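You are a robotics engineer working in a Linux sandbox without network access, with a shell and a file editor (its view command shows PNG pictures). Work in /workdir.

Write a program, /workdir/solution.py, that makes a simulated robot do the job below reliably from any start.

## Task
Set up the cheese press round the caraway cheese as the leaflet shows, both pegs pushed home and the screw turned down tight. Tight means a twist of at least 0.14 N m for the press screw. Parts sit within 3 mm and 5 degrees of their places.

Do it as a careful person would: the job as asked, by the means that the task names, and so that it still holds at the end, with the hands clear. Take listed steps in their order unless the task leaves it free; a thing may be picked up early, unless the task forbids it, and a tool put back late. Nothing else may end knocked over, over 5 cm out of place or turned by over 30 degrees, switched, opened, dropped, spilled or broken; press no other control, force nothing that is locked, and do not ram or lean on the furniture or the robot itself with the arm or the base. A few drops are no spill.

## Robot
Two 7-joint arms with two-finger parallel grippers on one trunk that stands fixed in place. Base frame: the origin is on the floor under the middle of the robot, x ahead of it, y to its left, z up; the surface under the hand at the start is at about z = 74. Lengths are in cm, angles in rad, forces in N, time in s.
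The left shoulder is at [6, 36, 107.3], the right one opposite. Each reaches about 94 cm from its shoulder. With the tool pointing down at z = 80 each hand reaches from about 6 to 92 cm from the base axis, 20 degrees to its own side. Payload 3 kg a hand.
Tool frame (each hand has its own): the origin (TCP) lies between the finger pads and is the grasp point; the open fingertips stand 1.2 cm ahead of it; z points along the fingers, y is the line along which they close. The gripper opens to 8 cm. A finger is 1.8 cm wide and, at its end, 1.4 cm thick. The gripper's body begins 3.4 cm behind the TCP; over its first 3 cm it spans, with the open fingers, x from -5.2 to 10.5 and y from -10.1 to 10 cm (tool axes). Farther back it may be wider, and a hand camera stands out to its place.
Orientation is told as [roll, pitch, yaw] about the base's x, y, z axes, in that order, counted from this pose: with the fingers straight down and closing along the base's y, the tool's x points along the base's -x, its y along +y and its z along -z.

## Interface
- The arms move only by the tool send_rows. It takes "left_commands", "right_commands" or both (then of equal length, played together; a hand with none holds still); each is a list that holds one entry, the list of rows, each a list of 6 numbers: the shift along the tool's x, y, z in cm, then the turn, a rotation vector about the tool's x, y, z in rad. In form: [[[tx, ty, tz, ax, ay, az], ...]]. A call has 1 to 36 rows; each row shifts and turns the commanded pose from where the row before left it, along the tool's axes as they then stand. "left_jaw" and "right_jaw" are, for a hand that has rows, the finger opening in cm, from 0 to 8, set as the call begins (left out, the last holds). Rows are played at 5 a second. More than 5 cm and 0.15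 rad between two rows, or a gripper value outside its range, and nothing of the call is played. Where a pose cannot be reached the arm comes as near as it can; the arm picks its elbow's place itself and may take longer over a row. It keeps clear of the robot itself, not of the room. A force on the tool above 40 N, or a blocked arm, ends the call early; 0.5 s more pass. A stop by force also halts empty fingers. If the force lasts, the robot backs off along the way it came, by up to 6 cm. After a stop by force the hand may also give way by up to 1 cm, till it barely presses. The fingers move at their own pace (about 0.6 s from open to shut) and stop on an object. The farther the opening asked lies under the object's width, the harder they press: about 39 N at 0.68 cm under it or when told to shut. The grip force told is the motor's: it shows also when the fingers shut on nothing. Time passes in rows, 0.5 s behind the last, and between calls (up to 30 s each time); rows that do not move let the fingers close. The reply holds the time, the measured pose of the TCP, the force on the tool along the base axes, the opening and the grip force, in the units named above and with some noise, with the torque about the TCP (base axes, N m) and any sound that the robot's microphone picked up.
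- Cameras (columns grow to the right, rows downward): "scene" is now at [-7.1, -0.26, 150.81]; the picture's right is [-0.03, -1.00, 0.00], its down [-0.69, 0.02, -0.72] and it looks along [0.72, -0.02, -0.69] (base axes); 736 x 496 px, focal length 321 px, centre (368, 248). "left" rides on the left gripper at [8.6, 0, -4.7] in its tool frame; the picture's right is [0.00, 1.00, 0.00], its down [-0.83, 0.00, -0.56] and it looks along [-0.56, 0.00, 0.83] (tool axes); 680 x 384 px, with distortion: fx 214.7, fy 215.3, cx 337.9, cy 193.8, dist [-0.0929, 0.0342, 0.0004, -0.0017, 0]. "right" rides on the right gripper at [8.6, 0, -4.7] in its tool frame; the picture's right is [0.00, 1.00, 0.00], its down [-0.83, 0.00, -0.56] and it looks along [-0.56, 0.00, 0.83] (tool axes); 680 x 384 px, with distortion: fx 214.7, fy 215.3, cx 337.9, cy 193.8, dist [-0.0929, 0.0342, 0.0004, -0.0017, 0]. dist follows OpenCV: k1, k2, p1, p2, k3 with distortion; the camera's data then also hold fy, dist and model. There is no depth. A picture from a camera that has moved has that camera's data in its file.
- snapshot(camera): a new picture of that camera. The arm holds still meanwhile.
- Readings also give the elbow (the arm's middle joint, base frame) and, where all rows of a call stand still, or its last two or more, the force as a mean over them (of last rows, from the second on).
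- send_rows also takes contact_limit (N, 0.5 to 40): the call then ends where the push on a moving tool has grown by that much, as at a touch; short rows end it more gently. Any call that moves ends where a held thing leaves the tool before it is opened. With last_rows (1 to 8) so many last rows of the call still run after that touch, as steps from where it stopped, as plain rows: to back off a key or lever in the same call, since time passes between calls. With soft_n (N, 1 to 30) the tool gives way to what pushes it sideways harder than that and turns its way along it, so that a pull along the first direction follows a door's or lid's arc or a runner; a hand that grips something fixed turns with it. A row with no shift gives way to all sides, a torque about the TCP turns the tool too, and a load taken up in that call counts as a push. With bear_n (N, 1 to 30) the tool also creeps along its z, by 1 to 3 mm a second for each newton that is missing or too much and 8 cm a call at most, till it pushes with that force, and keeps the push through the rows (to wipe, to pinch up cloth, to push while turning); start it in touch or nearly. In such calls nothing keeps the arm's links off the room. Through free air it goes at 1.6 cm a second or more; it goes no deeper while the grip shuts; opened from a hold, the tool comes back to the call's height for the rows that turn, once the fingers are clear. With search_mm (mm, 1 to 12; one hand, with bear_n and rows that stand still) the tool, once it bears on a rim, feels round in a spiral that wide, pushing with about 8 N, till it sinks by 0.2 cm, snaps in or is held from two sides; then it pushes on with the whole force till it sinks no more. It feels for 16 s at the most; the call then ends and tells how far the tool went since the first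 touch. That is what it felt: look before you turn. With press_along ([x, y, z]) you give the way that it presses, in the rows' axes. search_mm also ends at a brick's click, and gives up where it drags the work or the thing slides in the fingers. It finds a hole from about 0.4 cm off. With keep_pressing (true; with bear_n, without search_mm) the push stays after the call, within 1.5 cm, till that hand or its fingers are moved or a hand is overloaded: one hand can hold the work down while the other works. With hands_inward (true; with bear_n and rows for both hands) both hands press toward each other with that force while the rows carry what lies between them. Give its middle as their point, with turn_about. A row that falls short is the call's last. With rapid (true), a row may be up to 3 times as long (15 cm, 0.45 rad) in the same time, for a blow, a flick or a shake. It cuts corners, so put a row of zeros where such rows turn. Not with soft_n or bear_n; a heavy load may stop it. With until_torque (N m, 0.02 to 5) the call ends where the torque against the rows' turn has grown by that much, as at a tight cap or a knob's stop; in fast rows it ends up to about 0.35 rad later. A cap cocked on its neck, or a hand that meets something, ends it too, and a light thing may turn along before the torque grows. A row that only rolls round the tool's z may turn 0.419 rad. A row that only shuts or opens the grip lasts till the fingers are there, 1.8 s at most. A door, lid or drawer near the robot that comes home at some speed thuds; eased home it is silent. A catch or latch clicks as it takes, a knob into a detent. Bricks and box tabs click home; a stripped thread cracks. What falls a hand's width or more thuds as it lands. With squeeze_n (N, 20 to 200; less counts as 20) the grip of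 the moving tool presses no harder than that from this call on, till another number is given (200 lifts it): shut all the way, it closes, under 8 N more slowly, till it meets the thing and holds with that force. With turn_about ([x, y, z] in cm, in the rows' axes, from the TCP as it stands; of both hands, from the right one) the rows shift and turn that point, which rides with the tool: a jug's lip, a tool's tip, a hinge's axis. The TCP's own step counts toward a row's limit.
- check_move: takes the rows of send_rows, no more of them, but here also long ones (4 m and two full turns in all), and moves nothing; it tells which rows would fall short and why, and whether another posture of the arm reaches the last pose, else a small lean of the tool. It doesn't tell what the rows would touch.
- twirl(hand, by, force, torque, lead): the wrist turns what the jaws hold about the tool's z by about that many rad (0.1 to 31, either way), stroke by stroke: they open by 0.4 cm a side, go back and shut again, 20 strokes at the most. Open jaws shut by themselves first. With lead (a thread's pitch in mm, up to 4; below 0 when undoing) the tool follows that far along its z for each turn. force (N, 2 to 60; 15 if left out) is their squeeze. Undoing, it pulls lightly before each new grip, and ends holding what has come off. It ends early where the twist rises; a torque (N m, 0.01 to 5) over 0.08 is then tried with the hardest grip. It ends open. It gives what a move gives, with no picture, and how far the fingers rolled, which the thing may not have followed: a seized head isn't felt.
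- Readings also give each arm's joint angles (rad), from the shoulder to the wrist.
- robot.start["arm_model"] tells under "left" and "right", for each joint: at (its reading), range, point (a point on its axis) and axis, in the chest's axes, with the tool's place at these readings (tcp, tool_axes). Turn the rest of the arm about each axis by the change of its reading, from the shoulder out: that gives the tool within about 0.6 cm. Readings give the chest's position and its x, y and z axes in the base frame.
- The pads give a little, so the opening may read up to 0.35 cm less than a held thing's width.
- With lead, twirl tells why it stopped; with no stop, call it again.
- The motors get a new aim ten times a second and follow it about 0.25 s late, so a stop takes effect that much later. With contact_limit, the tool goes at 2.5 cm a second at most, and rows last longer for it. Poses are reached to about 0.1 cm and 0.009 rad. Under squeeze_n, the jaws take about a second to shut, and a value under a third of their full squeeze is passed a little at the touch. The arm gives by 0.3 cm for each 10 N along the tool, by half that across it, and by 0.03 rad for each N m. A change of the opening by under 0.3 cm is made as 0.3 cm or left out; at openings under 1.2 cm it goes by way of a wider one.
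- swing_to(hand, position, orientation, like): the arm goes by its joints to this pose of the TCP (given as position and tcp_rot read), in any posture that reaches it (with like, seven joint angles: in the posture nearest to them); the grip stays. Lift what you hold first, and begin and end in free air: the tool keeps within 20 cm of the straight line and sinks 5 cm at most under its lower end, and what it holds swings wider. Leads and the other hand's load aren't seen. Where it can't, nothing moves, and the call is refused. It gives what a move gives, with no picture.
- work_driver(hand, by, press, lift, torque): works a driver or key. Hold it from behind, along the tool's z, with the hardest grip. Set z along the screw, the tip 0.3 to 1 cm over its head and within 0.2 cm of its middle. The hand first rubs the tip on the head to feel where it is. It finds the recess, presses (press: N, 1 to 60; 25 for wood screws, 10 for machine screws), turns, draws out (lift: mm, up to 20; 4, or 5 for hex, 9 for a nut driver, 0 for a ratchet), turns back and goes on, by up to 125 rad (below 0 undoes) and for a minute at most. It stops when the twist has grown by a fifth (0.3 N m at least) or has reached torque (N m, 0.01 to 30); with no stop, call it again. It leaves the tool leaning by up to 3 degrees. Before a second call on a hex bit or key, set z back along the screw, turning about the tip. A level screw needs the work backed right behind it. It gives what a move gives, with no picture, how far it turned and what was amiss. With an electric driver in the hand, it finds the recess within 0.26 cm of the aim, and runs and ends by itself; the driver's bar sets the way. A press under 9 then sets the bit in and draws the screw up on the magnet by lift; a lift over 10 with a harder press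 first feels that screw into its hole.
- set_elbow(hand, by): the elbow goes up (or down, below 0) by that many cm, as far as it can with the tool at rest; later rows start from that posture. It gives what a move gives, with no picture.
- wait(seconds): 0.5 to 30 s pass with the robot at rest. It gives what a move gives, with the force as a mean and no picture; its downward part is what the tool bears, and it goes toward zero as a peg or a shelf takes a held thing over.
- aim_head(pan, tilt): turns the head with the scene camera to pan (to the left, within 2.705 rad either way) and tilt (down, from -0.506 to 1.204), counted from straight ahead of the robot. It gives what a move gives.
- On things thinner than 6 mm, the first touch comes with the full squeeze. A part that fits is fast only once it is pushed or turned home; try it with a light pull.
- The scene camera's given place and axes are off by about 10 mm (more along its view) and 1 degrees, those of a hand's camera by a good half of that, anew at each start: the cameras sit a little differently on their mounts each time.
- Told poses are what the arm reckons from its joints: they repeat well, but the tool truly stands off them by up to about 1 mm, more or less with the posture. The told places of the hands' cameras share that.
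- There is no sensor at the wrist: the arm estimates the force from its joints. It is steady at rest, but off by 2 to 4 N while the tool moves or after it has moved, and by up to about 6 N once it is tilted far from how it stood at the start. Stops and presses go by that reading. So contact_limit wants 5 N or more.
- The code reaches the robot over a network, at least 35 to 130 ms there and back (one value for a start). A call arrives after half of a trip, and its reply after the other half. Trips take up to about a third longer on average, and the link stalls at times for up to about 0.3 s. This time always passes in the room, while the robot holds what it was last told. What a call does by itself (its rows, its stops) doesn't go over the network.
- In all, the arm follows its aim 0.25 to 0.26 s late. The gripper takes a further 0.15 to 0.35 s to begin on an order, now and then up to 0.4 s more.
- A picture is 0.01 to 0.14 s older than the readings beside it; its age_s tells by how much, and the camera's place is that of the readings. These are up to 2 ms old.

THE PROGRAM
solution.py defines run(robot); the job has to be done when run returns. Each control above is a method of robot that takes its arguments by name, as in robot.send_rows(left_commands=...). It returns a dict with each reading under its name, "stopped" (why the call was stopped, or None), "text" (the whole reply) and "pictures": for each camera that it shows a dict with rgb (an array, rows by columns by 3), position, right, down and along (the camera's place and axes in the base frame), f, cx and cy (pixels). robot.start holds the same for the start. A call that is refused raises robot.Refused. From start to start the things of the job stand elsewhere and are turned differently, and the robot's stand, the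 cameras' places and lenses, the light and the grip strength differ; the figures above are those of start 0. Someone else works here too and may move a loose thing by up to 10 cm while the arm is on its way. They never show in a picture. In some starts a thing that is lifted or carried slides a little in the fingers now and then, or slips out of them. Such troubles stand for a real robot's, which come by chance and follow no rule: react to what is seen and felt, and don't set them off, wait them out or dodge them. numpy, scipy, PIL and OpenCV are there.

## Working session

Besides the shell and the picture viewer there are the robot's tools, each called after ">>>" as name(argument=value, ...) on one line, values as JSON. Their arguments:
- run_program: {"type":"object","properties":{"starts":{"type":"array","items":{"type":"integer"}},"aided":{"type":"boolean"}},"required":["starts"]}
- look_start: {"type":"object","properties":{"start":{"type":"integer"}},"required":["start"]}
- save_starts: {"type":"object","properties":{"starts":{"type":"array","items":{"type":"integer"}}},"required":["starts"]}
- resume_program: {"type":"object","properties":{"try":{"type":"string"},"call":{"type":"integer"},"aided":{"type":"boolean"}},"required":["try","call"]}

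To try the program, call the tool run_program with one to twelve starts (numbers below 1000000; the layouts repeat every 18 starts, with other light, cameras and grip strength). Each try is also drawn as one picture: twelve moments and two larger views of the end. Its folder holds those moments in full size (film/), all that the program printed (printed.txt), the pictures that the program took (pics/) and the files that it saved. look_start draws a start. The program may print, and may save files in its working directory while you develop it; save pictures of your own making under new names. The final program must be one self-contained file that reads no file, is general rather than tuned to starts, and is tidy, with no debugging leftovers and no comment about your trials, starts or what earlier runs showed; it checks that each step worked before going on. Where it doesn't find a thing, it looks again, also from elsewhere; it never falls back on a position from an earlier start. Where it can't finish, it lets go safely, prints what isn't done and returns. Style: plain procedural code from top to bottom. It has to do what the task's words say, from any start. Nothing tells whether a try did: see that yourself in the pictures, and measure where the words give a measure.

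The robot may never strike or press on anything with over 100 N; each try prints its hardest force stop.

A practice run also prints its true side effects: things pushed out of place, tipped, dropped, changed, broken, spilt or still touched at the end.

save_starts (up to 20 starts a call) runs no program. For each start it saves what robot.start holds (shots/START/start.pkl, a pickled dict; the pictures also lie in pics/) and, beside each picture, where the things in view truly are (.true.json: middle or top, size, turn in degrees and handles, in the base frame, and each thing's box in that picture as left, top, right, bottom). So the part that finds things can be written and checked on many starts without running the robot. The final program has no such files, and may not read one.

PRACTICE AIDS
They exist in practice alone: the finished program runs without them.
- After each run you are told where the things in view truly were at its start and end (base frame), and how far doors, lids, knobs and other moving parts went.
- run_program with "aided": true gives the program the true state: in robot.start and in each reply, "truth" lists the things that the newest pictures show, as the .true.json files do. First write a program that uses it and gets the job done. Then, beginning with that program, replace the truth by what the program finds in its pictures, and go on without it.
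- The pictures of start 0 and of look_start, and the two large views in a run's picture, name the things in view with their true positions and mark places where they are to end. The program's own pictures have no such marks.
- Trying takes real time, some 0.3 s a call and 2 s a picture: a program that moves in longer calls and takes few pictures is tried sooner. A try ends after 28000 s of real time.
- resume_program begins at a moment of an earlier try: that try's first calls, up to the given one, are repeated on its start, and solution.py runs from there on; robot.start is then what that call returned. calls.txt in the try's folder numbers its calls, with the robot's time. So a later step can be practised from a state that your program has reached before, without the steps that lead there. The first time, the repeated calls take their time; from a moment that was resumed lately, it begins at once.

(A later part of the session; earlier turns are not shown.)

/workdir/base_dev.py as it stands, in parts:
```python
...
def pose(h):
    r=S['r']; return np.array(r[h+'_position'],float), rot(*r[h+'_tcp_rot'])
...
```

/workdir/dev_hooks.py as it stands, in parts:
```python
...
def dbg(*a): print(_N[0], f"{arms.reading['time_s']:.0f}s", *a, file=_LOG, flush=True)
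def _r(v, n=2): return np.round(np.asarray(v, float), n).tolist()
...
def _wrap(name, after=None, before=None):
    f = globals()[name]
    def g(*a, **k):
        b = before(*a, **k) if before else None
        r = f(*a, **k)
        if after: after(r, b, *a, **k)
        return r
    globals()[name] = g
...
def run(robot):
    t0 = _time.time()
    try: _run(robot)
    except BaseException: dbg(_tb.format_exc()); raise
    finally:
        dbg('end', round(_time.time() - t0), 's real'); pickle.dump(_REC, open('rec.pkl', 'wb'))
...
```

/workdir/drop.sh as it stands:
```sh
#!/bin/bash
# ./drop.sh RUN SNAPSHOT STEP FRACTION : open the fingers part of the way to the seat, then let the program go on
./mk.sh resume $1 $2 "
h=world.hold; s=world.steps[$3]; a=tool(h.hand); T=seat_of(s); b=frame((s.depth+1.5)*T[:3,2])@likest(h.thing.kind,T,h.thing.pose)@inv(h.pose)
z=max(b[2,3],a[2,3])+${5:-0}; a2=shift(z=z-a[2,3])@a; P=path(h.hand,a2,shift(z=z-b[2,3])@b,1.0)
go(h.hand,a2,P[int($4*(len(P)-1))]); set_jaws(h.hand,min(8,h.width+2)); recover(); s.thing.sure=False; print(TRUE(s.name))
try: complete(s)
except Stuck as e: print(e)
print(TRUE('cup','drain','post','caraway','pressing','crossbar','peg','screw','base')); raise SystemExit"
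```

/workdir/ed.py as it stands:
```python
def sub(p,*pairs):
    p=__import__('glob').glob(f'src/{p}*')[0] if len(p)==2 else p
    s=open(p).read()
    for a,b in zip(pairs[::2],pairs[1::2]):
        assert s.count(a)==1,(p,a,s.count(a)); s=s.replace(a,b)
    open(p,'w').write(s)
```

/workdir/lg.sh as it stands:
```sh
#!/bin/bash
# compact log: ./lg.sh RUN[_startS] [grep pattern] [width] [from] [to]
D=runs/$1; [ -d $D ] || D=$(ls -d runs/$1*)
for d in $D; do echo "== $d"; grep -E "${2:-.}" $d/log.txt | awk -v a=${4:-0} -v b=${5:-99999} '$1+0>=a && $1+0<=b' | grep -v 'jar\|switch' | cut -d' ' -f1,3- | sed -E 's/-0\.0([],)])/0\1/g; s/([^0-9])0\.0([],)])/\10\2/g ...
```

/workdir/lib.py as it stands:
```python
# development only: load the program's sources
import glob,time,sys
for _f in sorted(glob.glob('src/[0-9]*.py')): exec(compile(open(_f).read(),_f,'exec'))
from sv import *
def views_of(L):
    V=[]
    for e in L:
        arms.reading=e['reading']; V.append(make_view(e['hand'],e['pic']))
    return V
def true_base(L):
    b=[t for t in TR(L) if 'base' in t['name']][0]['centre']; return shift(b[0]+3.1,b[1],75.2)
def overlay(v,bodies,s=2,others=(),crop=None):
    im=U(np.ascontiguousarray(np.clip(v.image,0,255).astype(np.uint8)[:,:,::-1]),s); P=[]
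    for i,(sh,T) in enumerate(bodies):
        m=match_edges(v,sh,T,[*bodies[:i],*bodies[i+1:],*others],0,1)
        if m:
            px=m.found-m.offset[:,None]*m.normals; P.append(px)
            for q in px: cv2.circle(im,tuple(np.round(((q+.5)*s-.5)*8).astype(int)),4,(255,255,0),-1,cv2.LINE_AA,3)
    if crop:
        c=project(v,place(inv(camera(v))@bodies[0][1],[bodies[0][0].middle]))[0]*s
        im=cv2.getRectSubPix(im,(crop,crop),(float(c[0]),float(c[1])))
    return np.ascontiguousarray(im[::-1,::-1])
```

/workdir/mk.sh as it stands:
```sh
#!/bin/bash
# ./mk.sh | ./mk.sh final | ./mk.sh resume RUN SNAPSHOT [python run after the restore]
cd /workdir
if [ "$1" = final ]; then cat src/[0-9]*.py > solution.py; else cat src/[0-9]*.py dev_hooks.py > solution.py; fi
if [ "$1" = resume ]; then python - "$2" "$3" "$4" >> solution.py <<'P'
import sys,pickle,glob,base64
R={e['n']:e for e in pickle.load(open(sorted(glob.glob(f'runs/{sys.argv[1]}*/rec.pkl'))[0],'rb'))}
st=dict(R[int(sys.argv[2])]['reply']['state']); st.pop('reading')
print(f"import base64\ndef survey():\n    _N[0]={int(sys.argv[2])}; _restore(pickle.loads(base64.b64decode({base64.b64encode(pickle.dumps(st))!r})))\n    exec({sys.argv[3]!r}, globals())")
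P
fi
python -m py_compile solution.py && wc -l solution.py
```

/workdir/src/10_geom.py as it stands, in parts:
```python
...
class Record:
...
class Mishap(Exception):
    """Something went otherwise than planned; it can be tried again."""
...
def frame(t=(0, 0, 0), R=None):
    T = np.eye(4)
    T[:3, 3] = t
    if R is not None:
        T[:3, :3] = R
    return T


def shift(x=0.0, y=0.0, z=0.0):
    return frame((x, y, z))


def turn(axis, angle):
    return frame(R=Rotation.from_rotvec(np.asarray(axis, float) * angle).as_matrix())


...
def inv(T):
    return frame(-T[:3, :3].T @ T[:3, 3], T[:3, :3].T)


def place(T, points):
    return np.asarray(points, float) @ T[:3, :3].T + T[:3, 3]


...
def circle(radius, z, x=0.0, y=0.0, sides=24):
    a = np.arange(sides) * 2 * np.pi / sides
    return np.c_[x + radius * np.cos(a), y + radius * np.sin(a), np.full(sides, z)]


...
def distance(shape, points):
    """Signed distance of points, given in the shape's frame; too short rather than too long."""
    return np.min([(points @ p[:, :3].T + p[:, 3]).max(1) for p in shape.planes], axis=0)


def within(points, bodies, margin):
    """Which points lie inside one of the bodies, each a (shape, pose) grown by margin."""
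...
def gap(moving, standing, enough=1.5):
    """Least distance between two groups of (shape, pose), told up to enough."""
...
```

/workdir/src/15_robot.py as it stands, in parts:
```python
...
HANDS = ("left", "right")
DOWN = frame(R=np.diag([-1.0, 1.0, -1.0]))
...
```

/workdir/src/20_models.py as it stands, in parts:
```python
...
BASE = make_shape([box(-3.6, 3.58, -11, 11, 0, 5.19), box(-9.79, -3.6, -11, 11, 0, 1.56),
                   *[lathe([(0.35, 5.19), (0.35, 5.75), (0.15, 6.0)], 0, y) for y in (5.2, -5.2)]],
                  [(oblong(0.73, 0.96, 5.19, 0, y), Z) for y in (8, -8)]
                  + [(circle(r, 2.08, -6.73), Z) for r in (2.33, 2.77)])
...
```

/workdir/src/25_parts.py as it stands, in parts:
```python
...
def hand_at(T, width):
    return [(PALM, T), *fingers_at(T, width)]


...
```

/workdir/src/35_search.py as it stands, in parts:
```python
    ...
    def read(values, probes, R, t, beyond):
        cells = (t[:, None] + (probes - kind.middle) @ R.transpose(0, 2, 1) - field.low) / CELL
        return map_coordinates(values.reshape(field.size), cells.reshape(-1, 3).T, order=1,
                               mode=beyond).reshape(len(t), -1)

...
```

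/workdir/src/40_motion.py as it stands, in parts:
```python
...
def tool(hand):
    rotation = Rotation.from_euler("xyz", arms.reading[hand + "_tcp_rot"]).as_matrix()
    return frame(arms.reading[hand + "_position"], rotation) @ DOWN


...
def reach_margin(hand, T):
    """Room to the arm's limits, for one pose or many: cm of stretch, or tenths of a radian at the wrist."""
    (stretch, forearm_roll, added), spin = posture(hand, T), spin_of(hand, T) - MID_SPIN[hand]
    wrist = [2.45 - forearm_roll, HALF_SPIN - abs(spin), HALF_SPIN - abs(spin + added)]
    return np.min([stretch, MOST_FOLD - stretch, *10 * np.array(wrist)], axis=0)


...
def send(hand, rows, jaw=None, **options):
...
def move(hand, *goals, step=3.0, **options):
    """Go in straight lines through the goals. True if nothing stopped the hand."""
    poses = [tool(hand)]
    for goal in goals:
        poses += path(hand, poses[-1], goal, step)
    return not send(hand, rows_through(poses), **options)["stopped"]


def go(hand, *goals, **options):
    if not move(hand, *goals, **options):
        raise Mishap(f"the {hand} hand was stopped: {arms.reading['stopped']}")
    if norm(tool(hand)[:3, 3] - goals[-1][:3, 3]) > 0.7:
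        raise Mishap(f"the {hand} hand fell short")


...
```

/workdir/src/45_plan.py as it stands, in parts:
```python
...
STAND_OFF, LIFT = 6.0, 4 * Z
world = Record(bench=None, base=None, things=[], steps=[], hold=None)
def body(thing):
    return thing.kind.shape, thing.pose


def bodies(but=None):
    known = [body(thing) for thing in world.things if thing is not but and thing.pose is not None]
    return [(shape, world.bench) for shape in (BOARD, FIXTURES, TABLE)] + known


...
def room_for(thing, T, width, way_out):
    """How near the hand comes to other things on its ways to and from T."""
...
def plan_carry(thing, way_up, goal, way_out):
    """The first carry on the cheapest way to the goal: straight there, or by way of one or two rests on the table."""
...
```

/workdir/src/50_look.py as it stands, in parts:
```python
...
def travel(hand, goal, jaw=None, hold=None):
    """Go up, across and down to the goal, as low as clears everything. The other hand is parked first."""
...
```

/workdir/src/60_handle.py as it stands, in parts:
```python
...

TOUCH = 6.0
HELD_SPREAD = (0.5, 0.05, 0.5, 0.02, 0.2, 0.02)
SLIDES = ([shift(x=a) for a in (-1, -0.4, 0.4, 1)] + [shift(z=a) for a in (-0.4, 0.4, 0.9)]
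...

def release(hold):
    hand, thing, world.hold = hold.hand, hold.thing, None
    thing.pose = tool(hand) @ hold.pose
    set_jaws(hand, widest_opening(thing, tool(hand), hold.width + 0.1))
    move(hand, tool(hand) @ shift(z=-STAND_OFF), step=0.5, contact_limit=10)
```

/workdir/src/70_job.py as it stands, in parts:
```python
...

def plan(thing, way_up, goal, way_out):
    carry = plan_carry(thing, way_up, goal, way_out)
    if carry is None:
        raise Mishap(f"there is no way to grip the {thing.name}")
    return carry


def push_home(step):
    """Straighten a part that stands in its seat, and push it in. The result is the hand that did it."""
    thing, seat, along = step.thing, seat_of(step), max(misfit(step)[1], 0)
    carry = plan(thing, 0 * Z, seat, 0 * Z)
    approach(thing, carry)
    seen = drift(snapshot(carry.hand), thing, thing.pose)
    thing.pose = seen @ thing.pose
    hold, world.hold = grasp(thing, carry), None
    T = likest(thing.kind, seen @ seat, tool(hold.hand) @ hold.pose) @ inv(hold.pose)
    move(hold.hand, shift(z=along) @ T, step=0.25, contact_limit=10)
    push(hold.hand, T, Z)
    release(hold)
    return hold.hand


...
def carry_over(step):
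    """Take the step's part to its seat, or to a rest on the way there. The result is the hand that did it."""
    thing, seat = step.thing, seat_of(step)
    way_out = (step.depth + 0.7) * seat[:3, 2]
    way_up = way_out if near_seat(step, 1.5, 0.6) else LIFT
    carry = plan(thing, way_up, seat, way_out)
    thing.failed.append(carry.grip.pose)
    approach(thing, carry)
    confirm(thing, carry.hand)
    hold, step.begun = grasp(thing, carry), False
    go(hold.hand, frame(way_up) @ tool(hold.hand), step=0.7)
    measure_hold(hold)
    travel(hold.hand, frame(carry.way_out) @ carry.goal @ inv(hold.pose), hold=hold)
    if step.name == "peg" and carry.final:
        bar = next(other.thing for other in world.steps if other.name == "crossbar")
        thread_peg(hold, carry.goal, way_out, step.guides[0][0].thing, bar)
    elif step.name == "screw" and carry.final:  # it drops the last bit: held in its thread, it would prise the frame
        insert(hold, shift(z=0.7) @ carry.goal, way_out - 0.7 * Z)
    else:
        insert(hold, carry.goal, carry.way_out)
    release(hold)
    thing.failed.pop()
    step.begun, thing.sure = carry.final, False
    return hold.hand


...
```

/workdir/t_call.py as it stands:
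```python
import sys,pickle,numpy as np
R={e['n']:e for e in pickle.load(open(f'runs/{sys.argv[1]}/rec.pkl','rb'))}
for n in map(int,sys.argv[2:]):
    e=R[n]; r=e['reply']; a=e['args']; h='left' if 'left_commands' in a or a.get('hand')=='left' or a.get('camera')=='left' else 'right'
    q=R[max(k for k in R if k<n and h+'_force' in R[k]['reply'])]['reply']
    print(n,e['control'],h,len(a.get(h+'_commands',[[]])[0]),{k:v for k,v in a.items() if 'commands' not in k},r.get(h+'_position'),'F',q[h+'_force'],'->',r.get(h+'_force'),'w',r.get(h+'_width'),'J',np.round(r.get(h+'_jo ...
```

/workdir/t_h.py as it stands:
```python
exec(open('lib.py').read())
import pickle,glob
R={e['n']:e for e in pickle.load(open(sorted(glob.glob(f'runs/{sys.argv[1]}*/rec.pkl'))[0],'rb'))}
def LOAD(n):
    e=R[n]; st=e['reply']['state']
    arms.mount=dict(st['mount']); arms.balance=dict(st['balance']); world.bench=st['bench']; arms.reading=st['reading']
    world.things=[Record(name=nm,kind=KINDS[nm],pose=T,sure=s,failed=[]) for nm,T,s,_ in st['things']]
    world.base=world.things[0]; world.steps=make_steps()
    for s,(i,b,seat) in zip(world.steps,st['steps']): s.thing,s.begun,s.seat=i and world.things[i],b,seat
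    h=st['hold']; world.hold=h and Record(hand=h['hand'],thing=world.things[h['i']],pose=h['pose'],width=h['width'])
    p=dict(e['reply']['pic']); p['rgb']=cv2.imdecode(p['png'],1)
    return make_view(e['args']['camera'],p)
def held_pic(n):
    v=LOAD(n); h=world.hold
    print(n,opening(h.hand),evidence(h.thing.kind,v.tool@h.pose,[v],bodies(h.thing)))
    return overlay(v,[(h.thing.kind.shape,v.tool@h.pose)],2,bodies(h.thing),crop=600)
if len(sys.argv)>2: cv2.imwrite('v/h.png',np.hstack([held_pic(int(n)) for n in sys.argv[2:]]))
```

```bash
cd /workdir && python - <<'E'
from ed import sub
sub('70','''def plan(thing, way_up, goal, way_out):
    carry = plan_carry(thing, way_up, goal, way_out)
    if carry is None:
        raise Mishap(f"there is no way to grip the {thing.name}")
    return carry


''','',
'''    carry = plan(thing, 0 * Z, seat, 0 * Z)
''','''    carry = plan_carry(thing, 0 * Z, seat, 0 * Z)
    if carry is None:
        raise Mishap(f"there is no way to grip the {thing.name}")
''',
'''    carry = plan(thing, way_up, seat, way_out)
''','''    carry = plan_carry(thing, way_up, seat, way_out)
    if carry is None:
        return shove(thing)
''')
sub('60','''def release(hold):''','''def shove(thing):
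    """Push a part that can't be gripped where it lies toward open ground. The result is the hand that did it."""
    shape, others, options = thing.kind.shape, bodies(thing), []
    things = [other for other in others if other[1] is not world.bench or other[0] is BASE]
    for way, yaw in product(circle(1, 0, sides=16), np.arange(8) * np.pi / 4):
        moved = [(shape, frame(far * way + 0.3 * Z) @ thing.pose) for far in (2, 4, SHOVE)]
        T = frame(place(thing.pose, shape.middle) + 0.95 * Z) @ turn(Z, yaw) @ DOWN
        while gap(hand_at(T, 0), [body(thing)]) < 0.5:
            T = frame(-0.3 * way) @ T
        if gap(moved, others) > 0 and room_for(thing, T, 0, SHOVE * way) > 0.15:
            stops = np.array([shift(z=STAND_OFF) @ T, T, frame((SHOVE + 0.6) * way) @ T])
            options += [Record(hand=hand, stops=stops, pose=moved[-1][1], merit=gap(moved[-1:], things, 9) - 1 / reach)
                        for hand in HANDS if (reach := reach_margin(hand, stops).min()) > 0.5]
    if not options:
        raise Mishap(f"there is no way to grip the {thing.name}")
    best = max(options, key=lambda option: option.merit)
    above, behind, beyond = best.stops
    travel(best.hand, above, 0)
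    thing.pose, thing.sure = best.pose, False
    move(best.hand, behind, beyond, step=0.5, contact_limit=TOUCH)
    go(best.hand, shift(z=STAND_OFF) @ tool(best.hand), step=1.0)
    return best.hand


def release(hold):''','TOUCH = 6.0\n','TOUCH, SHOVE = 6.0, 6.0\n')
s=open('dev_hooks.py').read()
s+="_wrap('shove', lambda r, b, t: dbg('PLAN shove', r, _r((t.pose - b)[:3, 3], 1)), lambda t: t.pose)\n"
open('dev_hooks.py','w').write(s)
E
./drop.sh 036_start106 160 5 0.7
```

```text
1663 solution.py
```

>>> resume_program(try="036_start106", call=160, aided=true)

```text
start 106: the program ran to its end; ended at 895 s after 232 calls; force stops 0; side effects: none; picture: runs/040_start106/film.png
truly, at the start (base frame, cm): whey cup middle [70.0, -23.0, 76.7], turned -90.0 degrees; drain board middle [61.4, 29.5, 76.6], turned -90.0 degrees; press post middle [78.0, -10.5, 81.7], turned -90.0 degrees; press post middle [78.0, -17.0, 81.7], turned -90.0 degrees; caraway cheese middle [70.0, -13.0, 76.9], turned -90.0 degrees; pressing board middle [78.5, 29.5, 76.6], turned -90.0 degrees; press crossbar middle [71.0, 29.5, 76.9], turned -90.0 degrees; press peg middle [60.5, -11.0, 76.8], turned -90.0 degrees; press peg middle [60.5, -18.0, 76.8], turned -90.0 degrees; press screw middle [76.0, -29.7, 76.1], turned 35.0 degrees; cheese press base middle [66.9, 6.0, 78.2], turned -90.0 degrees; dark work board middle [69.0, 6.0, 75.9], turned -90.0 degrees
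truly, at the end (base frame, cm): whey cup middle [63.4, 6.0, 78.3], turned -142.0 degrees; drain board middle [69.0, 6.1, 81.0], turned -90.0 degrees; press post middle [70.0, 14.0, 84.3], turned -90.0 degrees; press post middle [70.0, -2.1, 84.3], turned -90.0 degrees; caraway cheese middle [70.0, 6.0, 83.3], turned -90.0 degrees; pressing board middle [78.6, 11.7, 75.8], turned -76.0 degrees; press crossbar middle [71.0, 29.5, 76.9], turned -90.0 degrees; press peg middle [60.5, -10.9, 76.8], turned -91.0 degrees; press peg middle [60.5, -17.9, 76.8], turned -91.0 degrees; press screw middle [76.0, -29.7, 76.1], turned 35.0 degrees; cheese press base middle [66.9, 6.0, 78.2], turned -90.0 degrees; dark work board middle [69.0, 6.0, 75.9], turned -90.0 degrees; cheese press leaflet middle [95.8, 5.0, 87.3], turned -93.0 degrees
truly, parts that move: work kitchen light switch turns from 0 (shut) to 14 (open) degrees: 14 at the start, 14 to 14 on the way, 14 at the end; hall light switch turns from 0 (shut) to 14 (open) degrees: 14 at the start, 14 to 14 on the way, 14 at the end
boar[8.6,5.7,0.6]-76/0
pressing board: there is no way to grip the pressing board
pressing board: there is no way to grip the pressing board
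pressing board: there is no way to grip the pressing board
pressing board: there is no way to grip the pressing board
pressing board: there is no way to grip the pressing board
pressing board: there is no way to grip the pressing board
pressing board: there is no way to grip the pressing board
pressing board: there is no way to grip the pressing board
pressing board: there is no way to grip the pressing board
pressing board: there is no way to grip the pressing board
pressing board: there is no way to grip the pressing board
the pressing board could not be fitted
cup[-6.6,0.0,3.1]-142/0 boar[-1.0,0.1,5.8]-90/0 post[0.0,-8.1,9.1]-90/0 post[0.0,8.0,9.1]-90/0 chee[0.0,0.0,8.1]-90/0 boar[8.6,5.7,0.6]-76/0 cros[1.0,23.5,1.7]-90/0 peg[-9.5,-23.9,1.6]-91/91 peg[-9.5,-16.9,1.6]-91/91 scre[6.0,-35.7,0.9]35/116 base[-3.1,0.0,3.0]-90/0
```

```bash
cd /workdir && export OMP_NUM_THREADS=1 OPENBLAS_NUM_THREADS=1; ./lg.sh 040_start106 'found|PLAN|RECOV' 100 | head -8; cat > t_sh.py <<'E'
import sys; N=int(sys.argv.pop()); exec(open('t_h.py').read())
LOAD(N); thing=[t for t in world.things if t.name=='pressing board'][0]
print(np.round(place(inv(world.bench)@thing.pose,thing.kind.middle),2),np.round(thing.pose[:3,2],2))
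shape,others=thing.kind.shape,bodies(thing)
print([(i,round(gap([(shape,shift(z=.3)@thing.pose)],[o]),2)) for i,o in enumerate(others) if gap([(shape,shift(z=.3)@thing.pose)],[o])<1.5])
for way in circle(1,0,sides=16):
    moved = [(shape, frame(far * way + 0.3 * Z) @ thing.pose) for far in (2, 4, SHOVE)]; o=[]
    for yaw in np.arange(8)*np.pi/4:
        T = frame(place(thing.pose, shape.middle) + 0.95 * Z) @ turn(Z, yaw) @ DOWN
        while gap(hand_at(T, 0), [body(thing)]) < 0.5: T = frame(-0.3 * way) @ T
        o.append(round(float(room_for(thing, T, 0, SHOVE * way)),1))
    print(way.round(1),round(gap(moved,others),2),o)
E
python - <<'E'
import pickle
R=pickle.load(open('/workdir/runs/040_start106/rec.pkl','rb')); print([e['n'] for e in R if e['control']=='snapshot'][:20])
E
```

```text
== runs/040_start106
228 found pressing board [8.55,5.65,.63] [0,0,1.0]
228 PLAN pressing board None 
228 RECOVER there is no way to grip the pressing board
237 found pressing board [8.6,5.66,.62] [-.01,0,1.0]
237 PLAN pressing board None 
237 RECOVER there is no way to grip the pressing board
246 found pressing board [8.56,5.66,.61] [0,0,1.0]
[174, 177, 180, 183, 186, 188, 190, 192, 194, 196, 199, 201, 205, 208, 210, 213, 215, 218, 220, 222]
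```

```bash
cd /workdir && export OMP_NUM_THREADS=1 OPENBLAS_NUM_THREADS=1; python t_sh.py 040_start106 230; ./lg.sh 040_start106 . 100 160 229 | head
```

```text
== runs/040_start106
167 stop row 9 (left hand)
228 found pressing board [8.55,5.65,.63] [0,0,1.0]
228 PLAN pressing board None 
228 RECOVER there is no way to grip the pressing boardTraceback (most recent call last):
  File "/workdir/t_sh.py", line 2, in <module>
    LOAD(N); thing=[t for t in world.things if t.name=='pressing board'][0]
    ~~~~^^^
  File "<string>", line 5, in LOAD
KeyError: 'state'
```

```bash
cd /workdir && export OMP_NUM_THREADS=1 OPENBLAS_NUM_THREADS=1; python t_sh.py 040_start106 237
```

```text
[8.55 5.65 0.63] [0. 0. 1.]
[(0, np.float64(0.33)), (1, np.float64(-0.36)), (3, np.float64(0.53)), (5, np.float64(0.41))]
[1. 0. 0.] -1.87 [-2.4, -2.3, -2.7, -2.5, -2.4, -2.3, -2.7, -2.5]
[0.9 0.4 0. ] -1.87 [-1.7, -2.2, -2.3, -2.4, -1.9, -2.2, -2.3, -2.4]
[0.7 0.7 0. ] -1.28 [-1.0, -2.4, -2.4, -2.3, -1.6, -2.4, -2.4, -2.3]
[0.4 0.9 0. ] 0.12 [-1.1, -2.4, -2.3, -2.2, -2.0, -2.4, -2.3, -2.2]
[0. 1. 0.] -0.14 [-1.4, -1.9, -2.2, -0.5, -0.2, -1.9, -2.2, -1.9]
[-0.4  0.9  0. ] -0.66 [-0.0, -4.1, -5.1, -3.5, -4.5, -4.1, -5.1, -3.5]
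[-0.7  0.7  0. ] -1.54 [-1.2, -5.6, -6.5, -5.5, -5.7, -5.6, -6.5, -5.5]
[-0.9  0.4  0. ] -1.54 [-0.3, -4.4, -5.6, -4.3, -4.6, -4.4, -5.6, -4.3]
[-1.  0.  0.] -1.54 [-0.5, -3.9, -5.1, -3.6, -4.1, -3.9, -5.1, -3.6]
[-0.9 -0.4  0. ] -1.54 [-0.0, -3.2, -4.6, -2.8, -3.4, -3.2, -4.6, -2.8]
[-0.7 -0.7  0. ] -1.54 [-0.0, -2.7, -3.8, -2.2, -2.9, -2.7, -3.8, -2.2]
[-0.4 -0.9  0. ] -1.54 [-0.3, -1.6, -2.8, -0.5, -1.9, -1.6, -2.8, -0.5]
[-0. -1.  0.] -0.4 [0.4, -0.9, -0.5, -0.5, 0.4, 0.4, -0.5, -0.5]
[ 0.4 -0.9  0. ] -0.45 [-0.5, -0.8, -0.5, -0.7, -0.5, -0.8, -0.5, -0.7]
[ 0.7 -0.7  0. ] -1.59 [-2.4, -2.0, -1.9, -2.0, -2.4, -2.0, -1.9, -2.0]
[ 0.9 -0.4  0. ] -1.87 [-2.8, -3.8, -3.4, -4.0, -2.8, -3.8, -3.4, -4.0]
```

```bash
cd /workdir && python - <<'E'
import re
s=open('src/60_handle.py').read()
a=s.index('def shove(thing):'); b=s.index('def release(hold):')
s=s[:a]+'''def openness(points, thing):
    """How far, on average, the points lie from the other things."""
    apart = [distance(other.kind.shape, place(inv(other.pose), points)) for other in world.things
             if other is not thing and other.pose is not None]
    return np.clip(np.min(apart, axis=0), 0, 10).mean()


def drag_clear(thing):
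    """Draw a part that can't be gripped where it lies toward open ground, with the shut fingers on its top.

    The result is the hand that did it."""
    shape, others, options = thing.kind.shape, bodies(thing), []
    middle, least = place(thing.pose, shape.middle), min(gap([body(thing)], others), 0)
    for way, far in product(circle(1, 0, sides=16), (5, 10)):
        passed = [(shape, frame(share * far * way + 0.3 * Z) @ thing.pose) for share in (0.3, 0.6, 1)]
        if gap(passed, others) < least - 0.1:
            continue
        lead = 0.15 * within(middle + np.arange(0, 12, 0.2)[:, None] * way, [body(thing)], 0).sum()
        merit = openness(place(passed[-1][1], shape.probes) + 3 * Z, thing)
        for yaw in np.arange(8) * np.pi / 4:
            T = frame(middle + lead * way) @ turn(Z, yaw) @ DOWN
            while gap(hand_at(T, 0), [body(thing)]) < 0.3:
                T = shift(z=0.2) @ T
            stops = np.array([shift(z=STAND_OFF) @ T, T, frame(far * way) @ T])
            if room_for(thing, T, 0, far * way) > 0.5:
                options += [Record(hand=hand, stops=stops, pose=passed[-1][1], merit=merit - 1 / reach)
                            for hand in HANDS if (reach := reach_margin(hand, stops).min()) > 0.5]
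    if not options:
        raise Mishap(f"there is no way to grip the {thing.name}")
    best = max(options, key=lambda option: option.merit)
    hand, (above, on, beyond) = best.hand, best.stops
    travel(hand, above, 0)
    go(hand, on, step=0.5, contact_limit=10)
    send(hand, [[0.0] * 6] * 5, bear_n=TOUCH)
    thing.pose, thing.sure = best.pose, False
    move(hand, beyond @ inv(on) @ tool(hand), step=0.5, bear_n=TOUCH)
    go(hand, shift(z=STAND_OFF) @ tool(hand), step=1.0)
    return hand


'''+s[b:]
s=s.replace('TOUCH, SHOVE = 6.0, 6.0','TOUCH = 6.0').replace("    apart = [distance(other","    spaces = [distance(other").replace("             if other is not thing and other.pose is not None]\n    return np.clip(np.min(apart,","              if other is not thing and other.pose is not None]\n    return np.clip(np.min(spaces,")
open('src/60_handle.py','w').write(s)
from ed import sub
sub('70','return shove(thing)','return drag_clear(thing)')
s=open('dev_hooks.py').read().replace("_wrap('shove'","_wrap('drag_clear'"); open('dev_hooks.py','w').write(s)
E
./mk.sh resume 040_start106 228 "
s=world.steps[5]; s.thing.sure=False
s.thing.pose=world.bench@shift(8.55,5.65,0.04)@turn(Z,np.radians(14))
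try: complete(s)
except Stuck as e: print(e)
print(TRUE('cup','drain','post','caraway','pressing','crossbar','base')); raise SystemExit"; python - <<'E'
import pickle
R=pickle.load(open('/workdir/runs/040_start106/rec.pkl','rb')); print(R[0]['n'],R[-1]['n'])
E
head -3 runs/040_start106/calls.txt; grep -n "snapshot" runs/040_start106/calls.txt | sed -n '45,75p' | tr '\n' ' '
```

```text
1679 solution.py
161 391
1 2.4 s send_rows
2 5.1 s send_rows
3 7.5 s send_rows
133:133 260.4 s snapshot 136:136 274.4 s snapshot 140:140 281.6 s snapshot 144:144 291.4 s snapshot 149:149 303.2 s snapshot 151:151 305.4 s snapshot 153:153 307.7 s snapshot 156:156 318.6 s snapshot 160:160 326.7 s snapshot 170:170 351.2 s snapshot 174:174 360.2 s snapshot 177:177 364.2 s snapshot 180:180 367.8 s snapshot 183:183 371.5 s snapshot 186:186 389.0 s snapshot 188:188 391.6 s snapshot 190:190 394.2 s snapshot 192:192 397.0 s snapshot 194:194 410.6 s snapshot 196:196 413.2 s snapshot 199:199 417.0 s snapshot 201:201 419.8 s snapshot 205:205 427.1 s snapshot 208:208 430.6 s snapshot 210:210 433.2 s snapshot 213:213 446.9 s snapshot 215:215 449.4 s snapshot 218:218 453.5 s snapshot 220:220 456.4 s snapshot 222:222 463.1 s snapshot 224:224 465.9 s snapshot 
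```

>>> resume_program(try="040_start106", call=228, aided=true)

```text
start 106: the program ran to its end; ended at 1099 s after 252 calls; force stops 4, the hardest at 40 N; side effects: none; picture: runs/041_start106/film.png
truly, at the start (base frame, cm): whey cup middle [70.0, -23.0, 76.7], turned -90.0 degrees; drain board middle [61.4, 29.5, 76.6], turned -90.0 degrees; press post middle [78.0, -10.5, 81.7], turned -90.0 degrees; press post middle [78.0, -17.0, 81.7], turned -90.0 degrees; caraway cheese middle [70.0, -13.0, 76.9], turned -90.0 degrees; pressing board middle [78.5, 29.5, 76.6], turned -90.0 degrees; press crossbar middle [71.0, 29.5, 76.9], turned -90.0 degrees; press peg middle [60.5, -11.0, 76.8], turned -90.0 degrees; press peg middle [60.5, -18.0, 76.8], turned -90.0 degrees; press screw middle [76.0, -29.7, 76.1], turned 35.0 degrees; cheese press base middle [66.9, 6.0, 78.2], turned -90.0 degrees; dark work board middle [69.0, 6.0, 75.9], turned -90.0 degrees
truly, at the end (base frame, cm): whey cup middle [63.4, 6.1, 78.3], turned -142.0 degrees; drain board middle [69.0, 6.1, 81.0], turned -90.0 degrees; press post middle [70.0, 14.0, 84.3], turned -90.0 degrees; press post middle [70.0, -2.0, 84.3], turned -90.0 degrees; caraway cheese middle [70.0, 6.0, 83.3], turned -90.0 degrees; pressing board middle [77.8, 13.5, 75.8], turned -85.0 degrees; press crossbar middle [71.0, 29.5, 76.9], turned -90.0 degrees; press peg middle [60.5, -10.9, 76.8], turned -91.0 degrees; press peg middle [60.5, -17.9, 76.8], turned -91.0 degrees; press screw middle [76.0, -29.7, 76.1], turned 35.0 degrees; cheese press base middle [66.9, 6.0, 78.2], turned -90.0 degrees; dark work board middle [69.0, 6.0, 75.9], turned -90.0 degrees; cheese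 press leaflet middle [95.8, 5.0, 87.3], turned -93.0 degrees; work kitchen light switch middle [95.1, 56.0, 110.0], turned to 14.0 degrees (shut 0.0, open 14.0)
truly, parts that move: work kitchen light switch turns from 0 (shut) to 14 (open) degrees: 14 at the start, 14 to 14 on the way, 14 at the end
the pressing board could not be fitted
cup[-6.6,0.1,3.1]-142/0 boar[-1.0,0.1,5.8]-90/0 post[0.0,-8.0,9.1]-90/0 post[0.0,8.0,9.1]-90/0 chee[0.0,0.0,8.1]-90/0 boar[7.8,7.5,0.6]-85/0 cros[1.0,23.5,1.7]-90/0 base[-3.1,0.0,3.0]-90/0
```

```bash
cd /workdir && ./lg.sh 041_start106 'found|PLAN|RECOV|stop|truth press' 110 228 330 | head -24; python - <<'E'
import pickle,subprocess
R=pickle.load(open('/workdir/runs/041_start106/rec.pkl','rb')); n=[e['n'] for e in R if 'bear_n' in e['args']][:4]
print(subprocess.run(['python','t_call.py','041_start106',*map(str,[n[0]-1,*n[:2],n[1]+1,n[2]-1,*n[2:]])],capture_output=True,text=True).stdout)
print([e for e in R if e['n']==n[1]][0]['reply']['text'][:400])
E
```

```text
== runs/041_start106
236 found pressing board [8.52,5.67,.63] [0,0,1.0]
236 PLAN pressing board None 
243 PLAN shove left [0,10.0,.3]
245 truth pressing board [8.6,7.27,.64] (-76.0,0)
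261 found pressing board [8.54,7.33,.63] [0,0,1.0]
261 PLAN pressing board None 
268 PLAN shove left [0,10.0,.3]
270 truth pressing board [8.0,7.27,.64] (-79.0,0)
284 found pressing board [7.99,7.33,.67] [0,0,1.0]
284 PLAN pressing board None 
291 PLAN shove left [0,10.0,.3]
307 found pressing board [7.93,7.35,.6] [0,0,1.0]
307 PLAN pressing board None 
313 stop row 7 (left hand): the force on the tool passed its limit at 40 N (the readings
314 PLAN shove left [0,10.0,.3]
240 send_rows left 12 {'contact_limit': 10} [78.53, 19.78, 77.96] F [-0.1, 0.2, 1.1] -> [-1.4, 0.7, 0.2] w 0.0 J [0.4, 1.0, -0.2, 1.3, 0.2, 0.9, 0.1] 
241 send_rows left 5 {'bear_n': 6.0} [78.63, 19.76, 77.62] F [-1.4, 0.7, 0.2] -> [-3.2, 1.0, 5.1] w 0.0 J [0.4, 1.0, -0.2, 1.3, 0.2, 0.9, 0.1] 
242 send_rows left 20 {'bear_n': 6.0} [78.62, 29.42, 76.44] F [-3.2, 1.0, 5.1] -> [-2.4, -6.9, 6.6] w 0.0 J [0.2, 1.0, -0.2, 1.4, 0.2, 0.8, -0.0] 
243 send_rows left 6 {} [78.53, 29.8, 82.09] F [-2.4, -6.9, 6.6] -> [0.5, 1.2, -0.1] w 0.0 J [0.2, 0.9, -0.2, 1.4, 0.2, 0.9, -0.0] 
265 send_rows left 12 {'contact_limit': 10} [78.5, 21.42, 77.97] F [-1.0, 0.8, -1.0] -> [0.3, 0.6, -0.3] w 0.0 J [0.3, 1.0, -0.2, 1.3, 0.2, 0.9, 0.1] 
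266 send_rows left 5 {'bear_n': 6.0} [78.59, 21.41, 77.63] F [0.3, 0.6, -0.3] -> [-2.0, 1.9, 6.7] w 0.0 J [0.3, 1.0, -0.2, 1.3, 0.2, 0.9, 0.1] 
267 send_rows left 20 {'bear_n': 6.0} [78.61, 31.12, 76.43] F [-2.0, 1.9, 6.7] -> [-1.4, -6.4, 5.7] w 0.0 J [0.2, 1.0, -0.2, 1.4, 0.2, 0.8, -0.0] 

time_s: 513.3
left_position: [78.62, 29.42, 76.44]
left_tcp_rot: [0.0, 0.0, -0.002]
left_force: [-2.4, -6.9, 6.6]
left_wrist_torque: [0.28, -0.1, 0.14]
left_width: 0.0
left_finger_force: 24.7
left_joint angles: [0.237, 0.995, -0.192, 1.356, 0.223, 0.812, -0.024]
left_elbow: [36.39, 30.3, 117.71]
right_position: [39.89, -37.96, 103.02]
right_tcp_rot: [-0.003, -0.002, -0.002]
right_force: [1.0, -0.1
```

```bash
cd /workdir && python - <<'E'
s=open('src/60_handle.py').read()
a=s.index('def drag_clear(thing):'); b=s.index('def release(hold):')
s=s[:a]+'''def shove(thing):
    """With the shut fingers, push a part that can't be gripped toward open ground. The result is the hand that did it."""
    shape, others, options = thing.kind.shape, bodies(thing), []
    middle, least = place(thing.pose, shape.middle), min(gap([body(thing)], others), 0)
    for way, far in product(circle(1, 0, sides=24), (5, 10)):
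        passed = [(shape, frame(share * far * way + 0.3 * Z) @ thing.pose) for share in (0.3, 0.6, 1)]
        if gap(passed, others) < least - 0.1:
            continue
        merit = openness(place(passed[-1][1], shape.probes) + 3 * Z, thing)
        for yaw, lean in product(np.arange(8) * np.pi / 4, (0, 0.3, -0.3)):
            T = frame(middle + (0.95 + abs(lean)) * Z) @ turn(Z, yaw) @ turn(Y, lean) @ DOWN
            while gap(hand_at(T, 0), [body(thing)]) < 0.5:
                T = frame(-0.3 * way) @ T
            stops = np.array([T @ shift(z=-STAND_OFF), T, frame((far + 0.6) * way) @ T])
            if min(room_for(thing, T, 0, share * far * way) for share in (0.6, 1.06)) > 0.15:
                options += [Record(hand=hand, stops=stops, pose=passed[-1][1], merit=merit - abs(lean) - 1 / reach)
                            for hand in HANDS if (reach := reach_margin(hand, stops).min()) > 0.5]
    if not options:
        raise Mishap(f"there is no way to grip the {thing.name}")
    best = max(options, key=lambda option: option.merit)
    travel(best.hand, best.stops[0], 0)
    thing.pose, thing.sure = best.pose, False
    move(best.hand, *best.stops[1:], step=0.5, contact_limit=TOUCH)
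    move(best.hand, tool(best.hand) @ shift(z=-STAND_OFF), step=0.5, contact_limit=10)
    return best.hand


'''+s[b:]
open('src/60_handle.py','w').write(s)
from ed import sub
sub('70','return drag_clear(thing)','return shove(thing)')
s=open('dev_hooks.py').read().replace("_wrap('drag_clear'","_wrap('shove'"); open('dev_hooks.py','w').write(s)
E
./mk.sh resume 040_start106 228 "
s=world.steps[5]; s.thing.sure=True
s.thing.pose=world.bench@shift(8.55,5.65,0.04)@turn(Z,np.radians(14))
try: complete(s)
except Stuck as e: print(e)
print(TRUE('cup','drain','post','caraway','pressing','crossbar','base')); raise SystemExit"
```

```text
1673 solution.py
```

>>> resume_program(try="040_start106", call=228, aided=true)

```text
start 106: the program ran to its end; ended at 1002 s after 201 calls; force stops 0; side effects: none; picture: runs/042_start106/film.png
truly, at the start (base frame, cm): whey cup middle [70.0, -23.0, 76.7], turned -90.0 degrees; drain board middle [61.4, 29.5, 76.6], turned -90.0 degrees; press post middle [78.0, -10.5, 81.7], turned -90.0 degrees; press post middle [78.0, -17.0, 81.7], turned -90.0 degrees; caraway cheese middle [70.0, -13.0, 76.9], turned -90.0 degrees; pressing board middle [78.5, 29.5, 76.6], turned -90.0 degrees; press crossbar middle [71.0, 29.5, 76.9], turned -90.0 degrees; press peg middle [60.5, -11.0, 76.8], turned -90.0 degrees; press peg middle [60.5, -18.0, 76.8], turned -90.0 degrees; press screw middle [76.0, -29.7, 76.1], turned 35.0 degrees; cheese press base middle [66.9, 6.0, 78.2], turned -90.0 degrees; dark work board middle [69.0, 6.0, 75.9], turned -90.0 degrees
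truly, at the end (base frame, cm): whey cup middle [63.4, 6.0, 78.3], turned -142.0 degrees; drain board middle [69.0, 6.1, 81.0], turned -90.0 degrees; press post middle [70.0, 14.0, 84.3], turned -90.0 degrees; press post middle [70.0, -2.1, 84.3], turned -90.0 degrees; caraway cheese middle [70.0, 6.0, 83.3], turned -90.0 degrees; pressing board middle [78.6, 11.7, 75.8], turned -76.0 degrees; press crossbar middle [71.0, 29.5, 76.9], turned -90.0 degrees; press peg middle [60.5, -10.9, 76.8], turned -91.0 degrees; press peg middle [60.5, -17.9, 76.8], turned -91.0 degrees; press screw middle [76.0, -29.7, 76.1], turned 35.0 degrees; cheese press base middle [66.9, 6.0, 78.2], turned -90.0 degrees; dark work board middle [69.0, 6.0, 75.9], turned -90.0 degrees; cheese press leaflet middle [95.8, 5.0, 87.3], turned -93.0 degrees
truly, parts that move: work kitchen light switch turns from 0 (shut) to 14 (open) degrees: 14 at the start, 14 to 14 on the way, 14 at the end
the pressing board could not be fitted
cup[-6.6,0.0,3.1]-142/0 boar[-1.0,0.1,5.8]-90/0 post[0.0,-8.1,9.1]-90/0 post[0.0,8.0,9.1]-90/0 chee[0.0,0.0,8.1]-90/0 boar[8.6,5.7,0.6]-76/0 cros[1.0,23.5,1.7]-90/0 base[-3.1,0.0,3.0]-90/0
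```

```bash
cd /workdir && ls && wc -l src/* && ./lg.sh 042_start106 'PLAN|stop|found' | head -40
```

```text
__pycache__
ba.py
base_dev.py
cal12.npy
cal12_0.npy
dev_hooks.py
dims.json
dims0.json
drop.sh
dv.py
ed.py
fitdims.py
lg.sh
lib.py
mk.sh
pics
rp.py
runs
shots
sm.sh
solution.py
src
start0
sv.py
t_base.py
t_bear.py
t_cal.py
t_cal0.py
t_call.py
t_ch.py
t_ch2.py
t_col.py
t_edge.py
t_field.py
t_find.py
t_fing.py
t_fix.py
t_g.py
t_h.py
t_hole.py
t_hole_new.py
t_insp.py
t_lay.py
t_lid.py
t_mem.py
t_pad.py
t_pad2.py
t_pad3.py
t_pad4.py
t_pad5.py
t_peg.py
t_peg2.py
t_pegcal.py
t_plan.py
t_post.py
t_scr.py
t_search.py
t_sh.py
t_slip.py
t_surv.py
t_time.py
t_tq.py
t_watch.py
t_why.py
tab.py
tr.py
tri.py
up.py
v
x1.py
x1.txt
x2.txt
x3.txt
x4.txt
  172 src/10_geom.py
   16 src/15_robot.py
   49 src/20_models.py
   86 src/25_parts.py
  148 src/30_vision.py
  177 src/35_search.py
  121 src/40_motion.py
  110 src/45_plan.py
  165 src/50_look.py
  186 src/60_handle.py
  208 src/70_job.py
  130 src/80_screw.py
   25 src/90_run.py
  110 src/old_10_geom.txt
   88 src/old_30_vision.txt
   38 src/proto_motion.py
 1829 total
== runs/042_start106
228 PLAN pressing board None 
231 stop row 13 (left hand)
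232 PLAN shove left [1.3,-4.8,.3]
250 found pressing board [8.59,5.63,.63] [-.01,0,1.0]
250 PLAN pressing board None 
253 stop row 13 (left hand)
254 PLAN shove left [1.3,-4.8,.3]
272 found pressing board [8.55,5.65,.71] [0,0,1.0]
272 PLAN pressing board None 
275 stop row 14 (left hand)
276 PLAN shove left [1.3,-4.8,.3]
286 found pressing board [8.63,5.65,.58] [-.01,0,1.0]
286 PLAN pressing board None 
289 stop row 13 (left hand)
290 PLAN shove left [1.3,-4.8,.3]
308 found pressing board [8.56,5.64,.69] [0,0,1.0]
308 PLAN pressing board None 
311 stop row 13 (left hand)
312 PLAN shove left [1.3,-4.8,.3]
330 found pressing board [8.57,5.7,.6] [-.01,0,1.0]
330 PLAN pressing board None 
333 stop row 13 (left hand)
334 PLAN shove left [1.3,-4.8,.3]
344 found pressing board [8.56,5.64,.61] [0,0,1.0]
344 PLAN pressing board None 
347 stop row 13 (left hand)
348 PLAN shove left [1.3,-4.8,.3]
366 found pressing board [8.56,5.67,.65] [0,0,1.0]
366 PLAN pressing board None 
369 stop row 13 (left hand)
370 PLAN shove left [1.3,-4.8,.3]
388 found pressing board [8.52,5.67,.63] [0,0,1.0]
388 PLAN pressing board None 
391 stop row 13 (left hand)
392 PLAN shove left [1.3,-4.8,.3]
410 found pressing board [8.57,5.66,.6] [-.01,0,1.0]
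410 PLAN pressing board None 
413 stop row 13 (left hand)
414 PLAN shove left [1.3,-4.8,.3]
```

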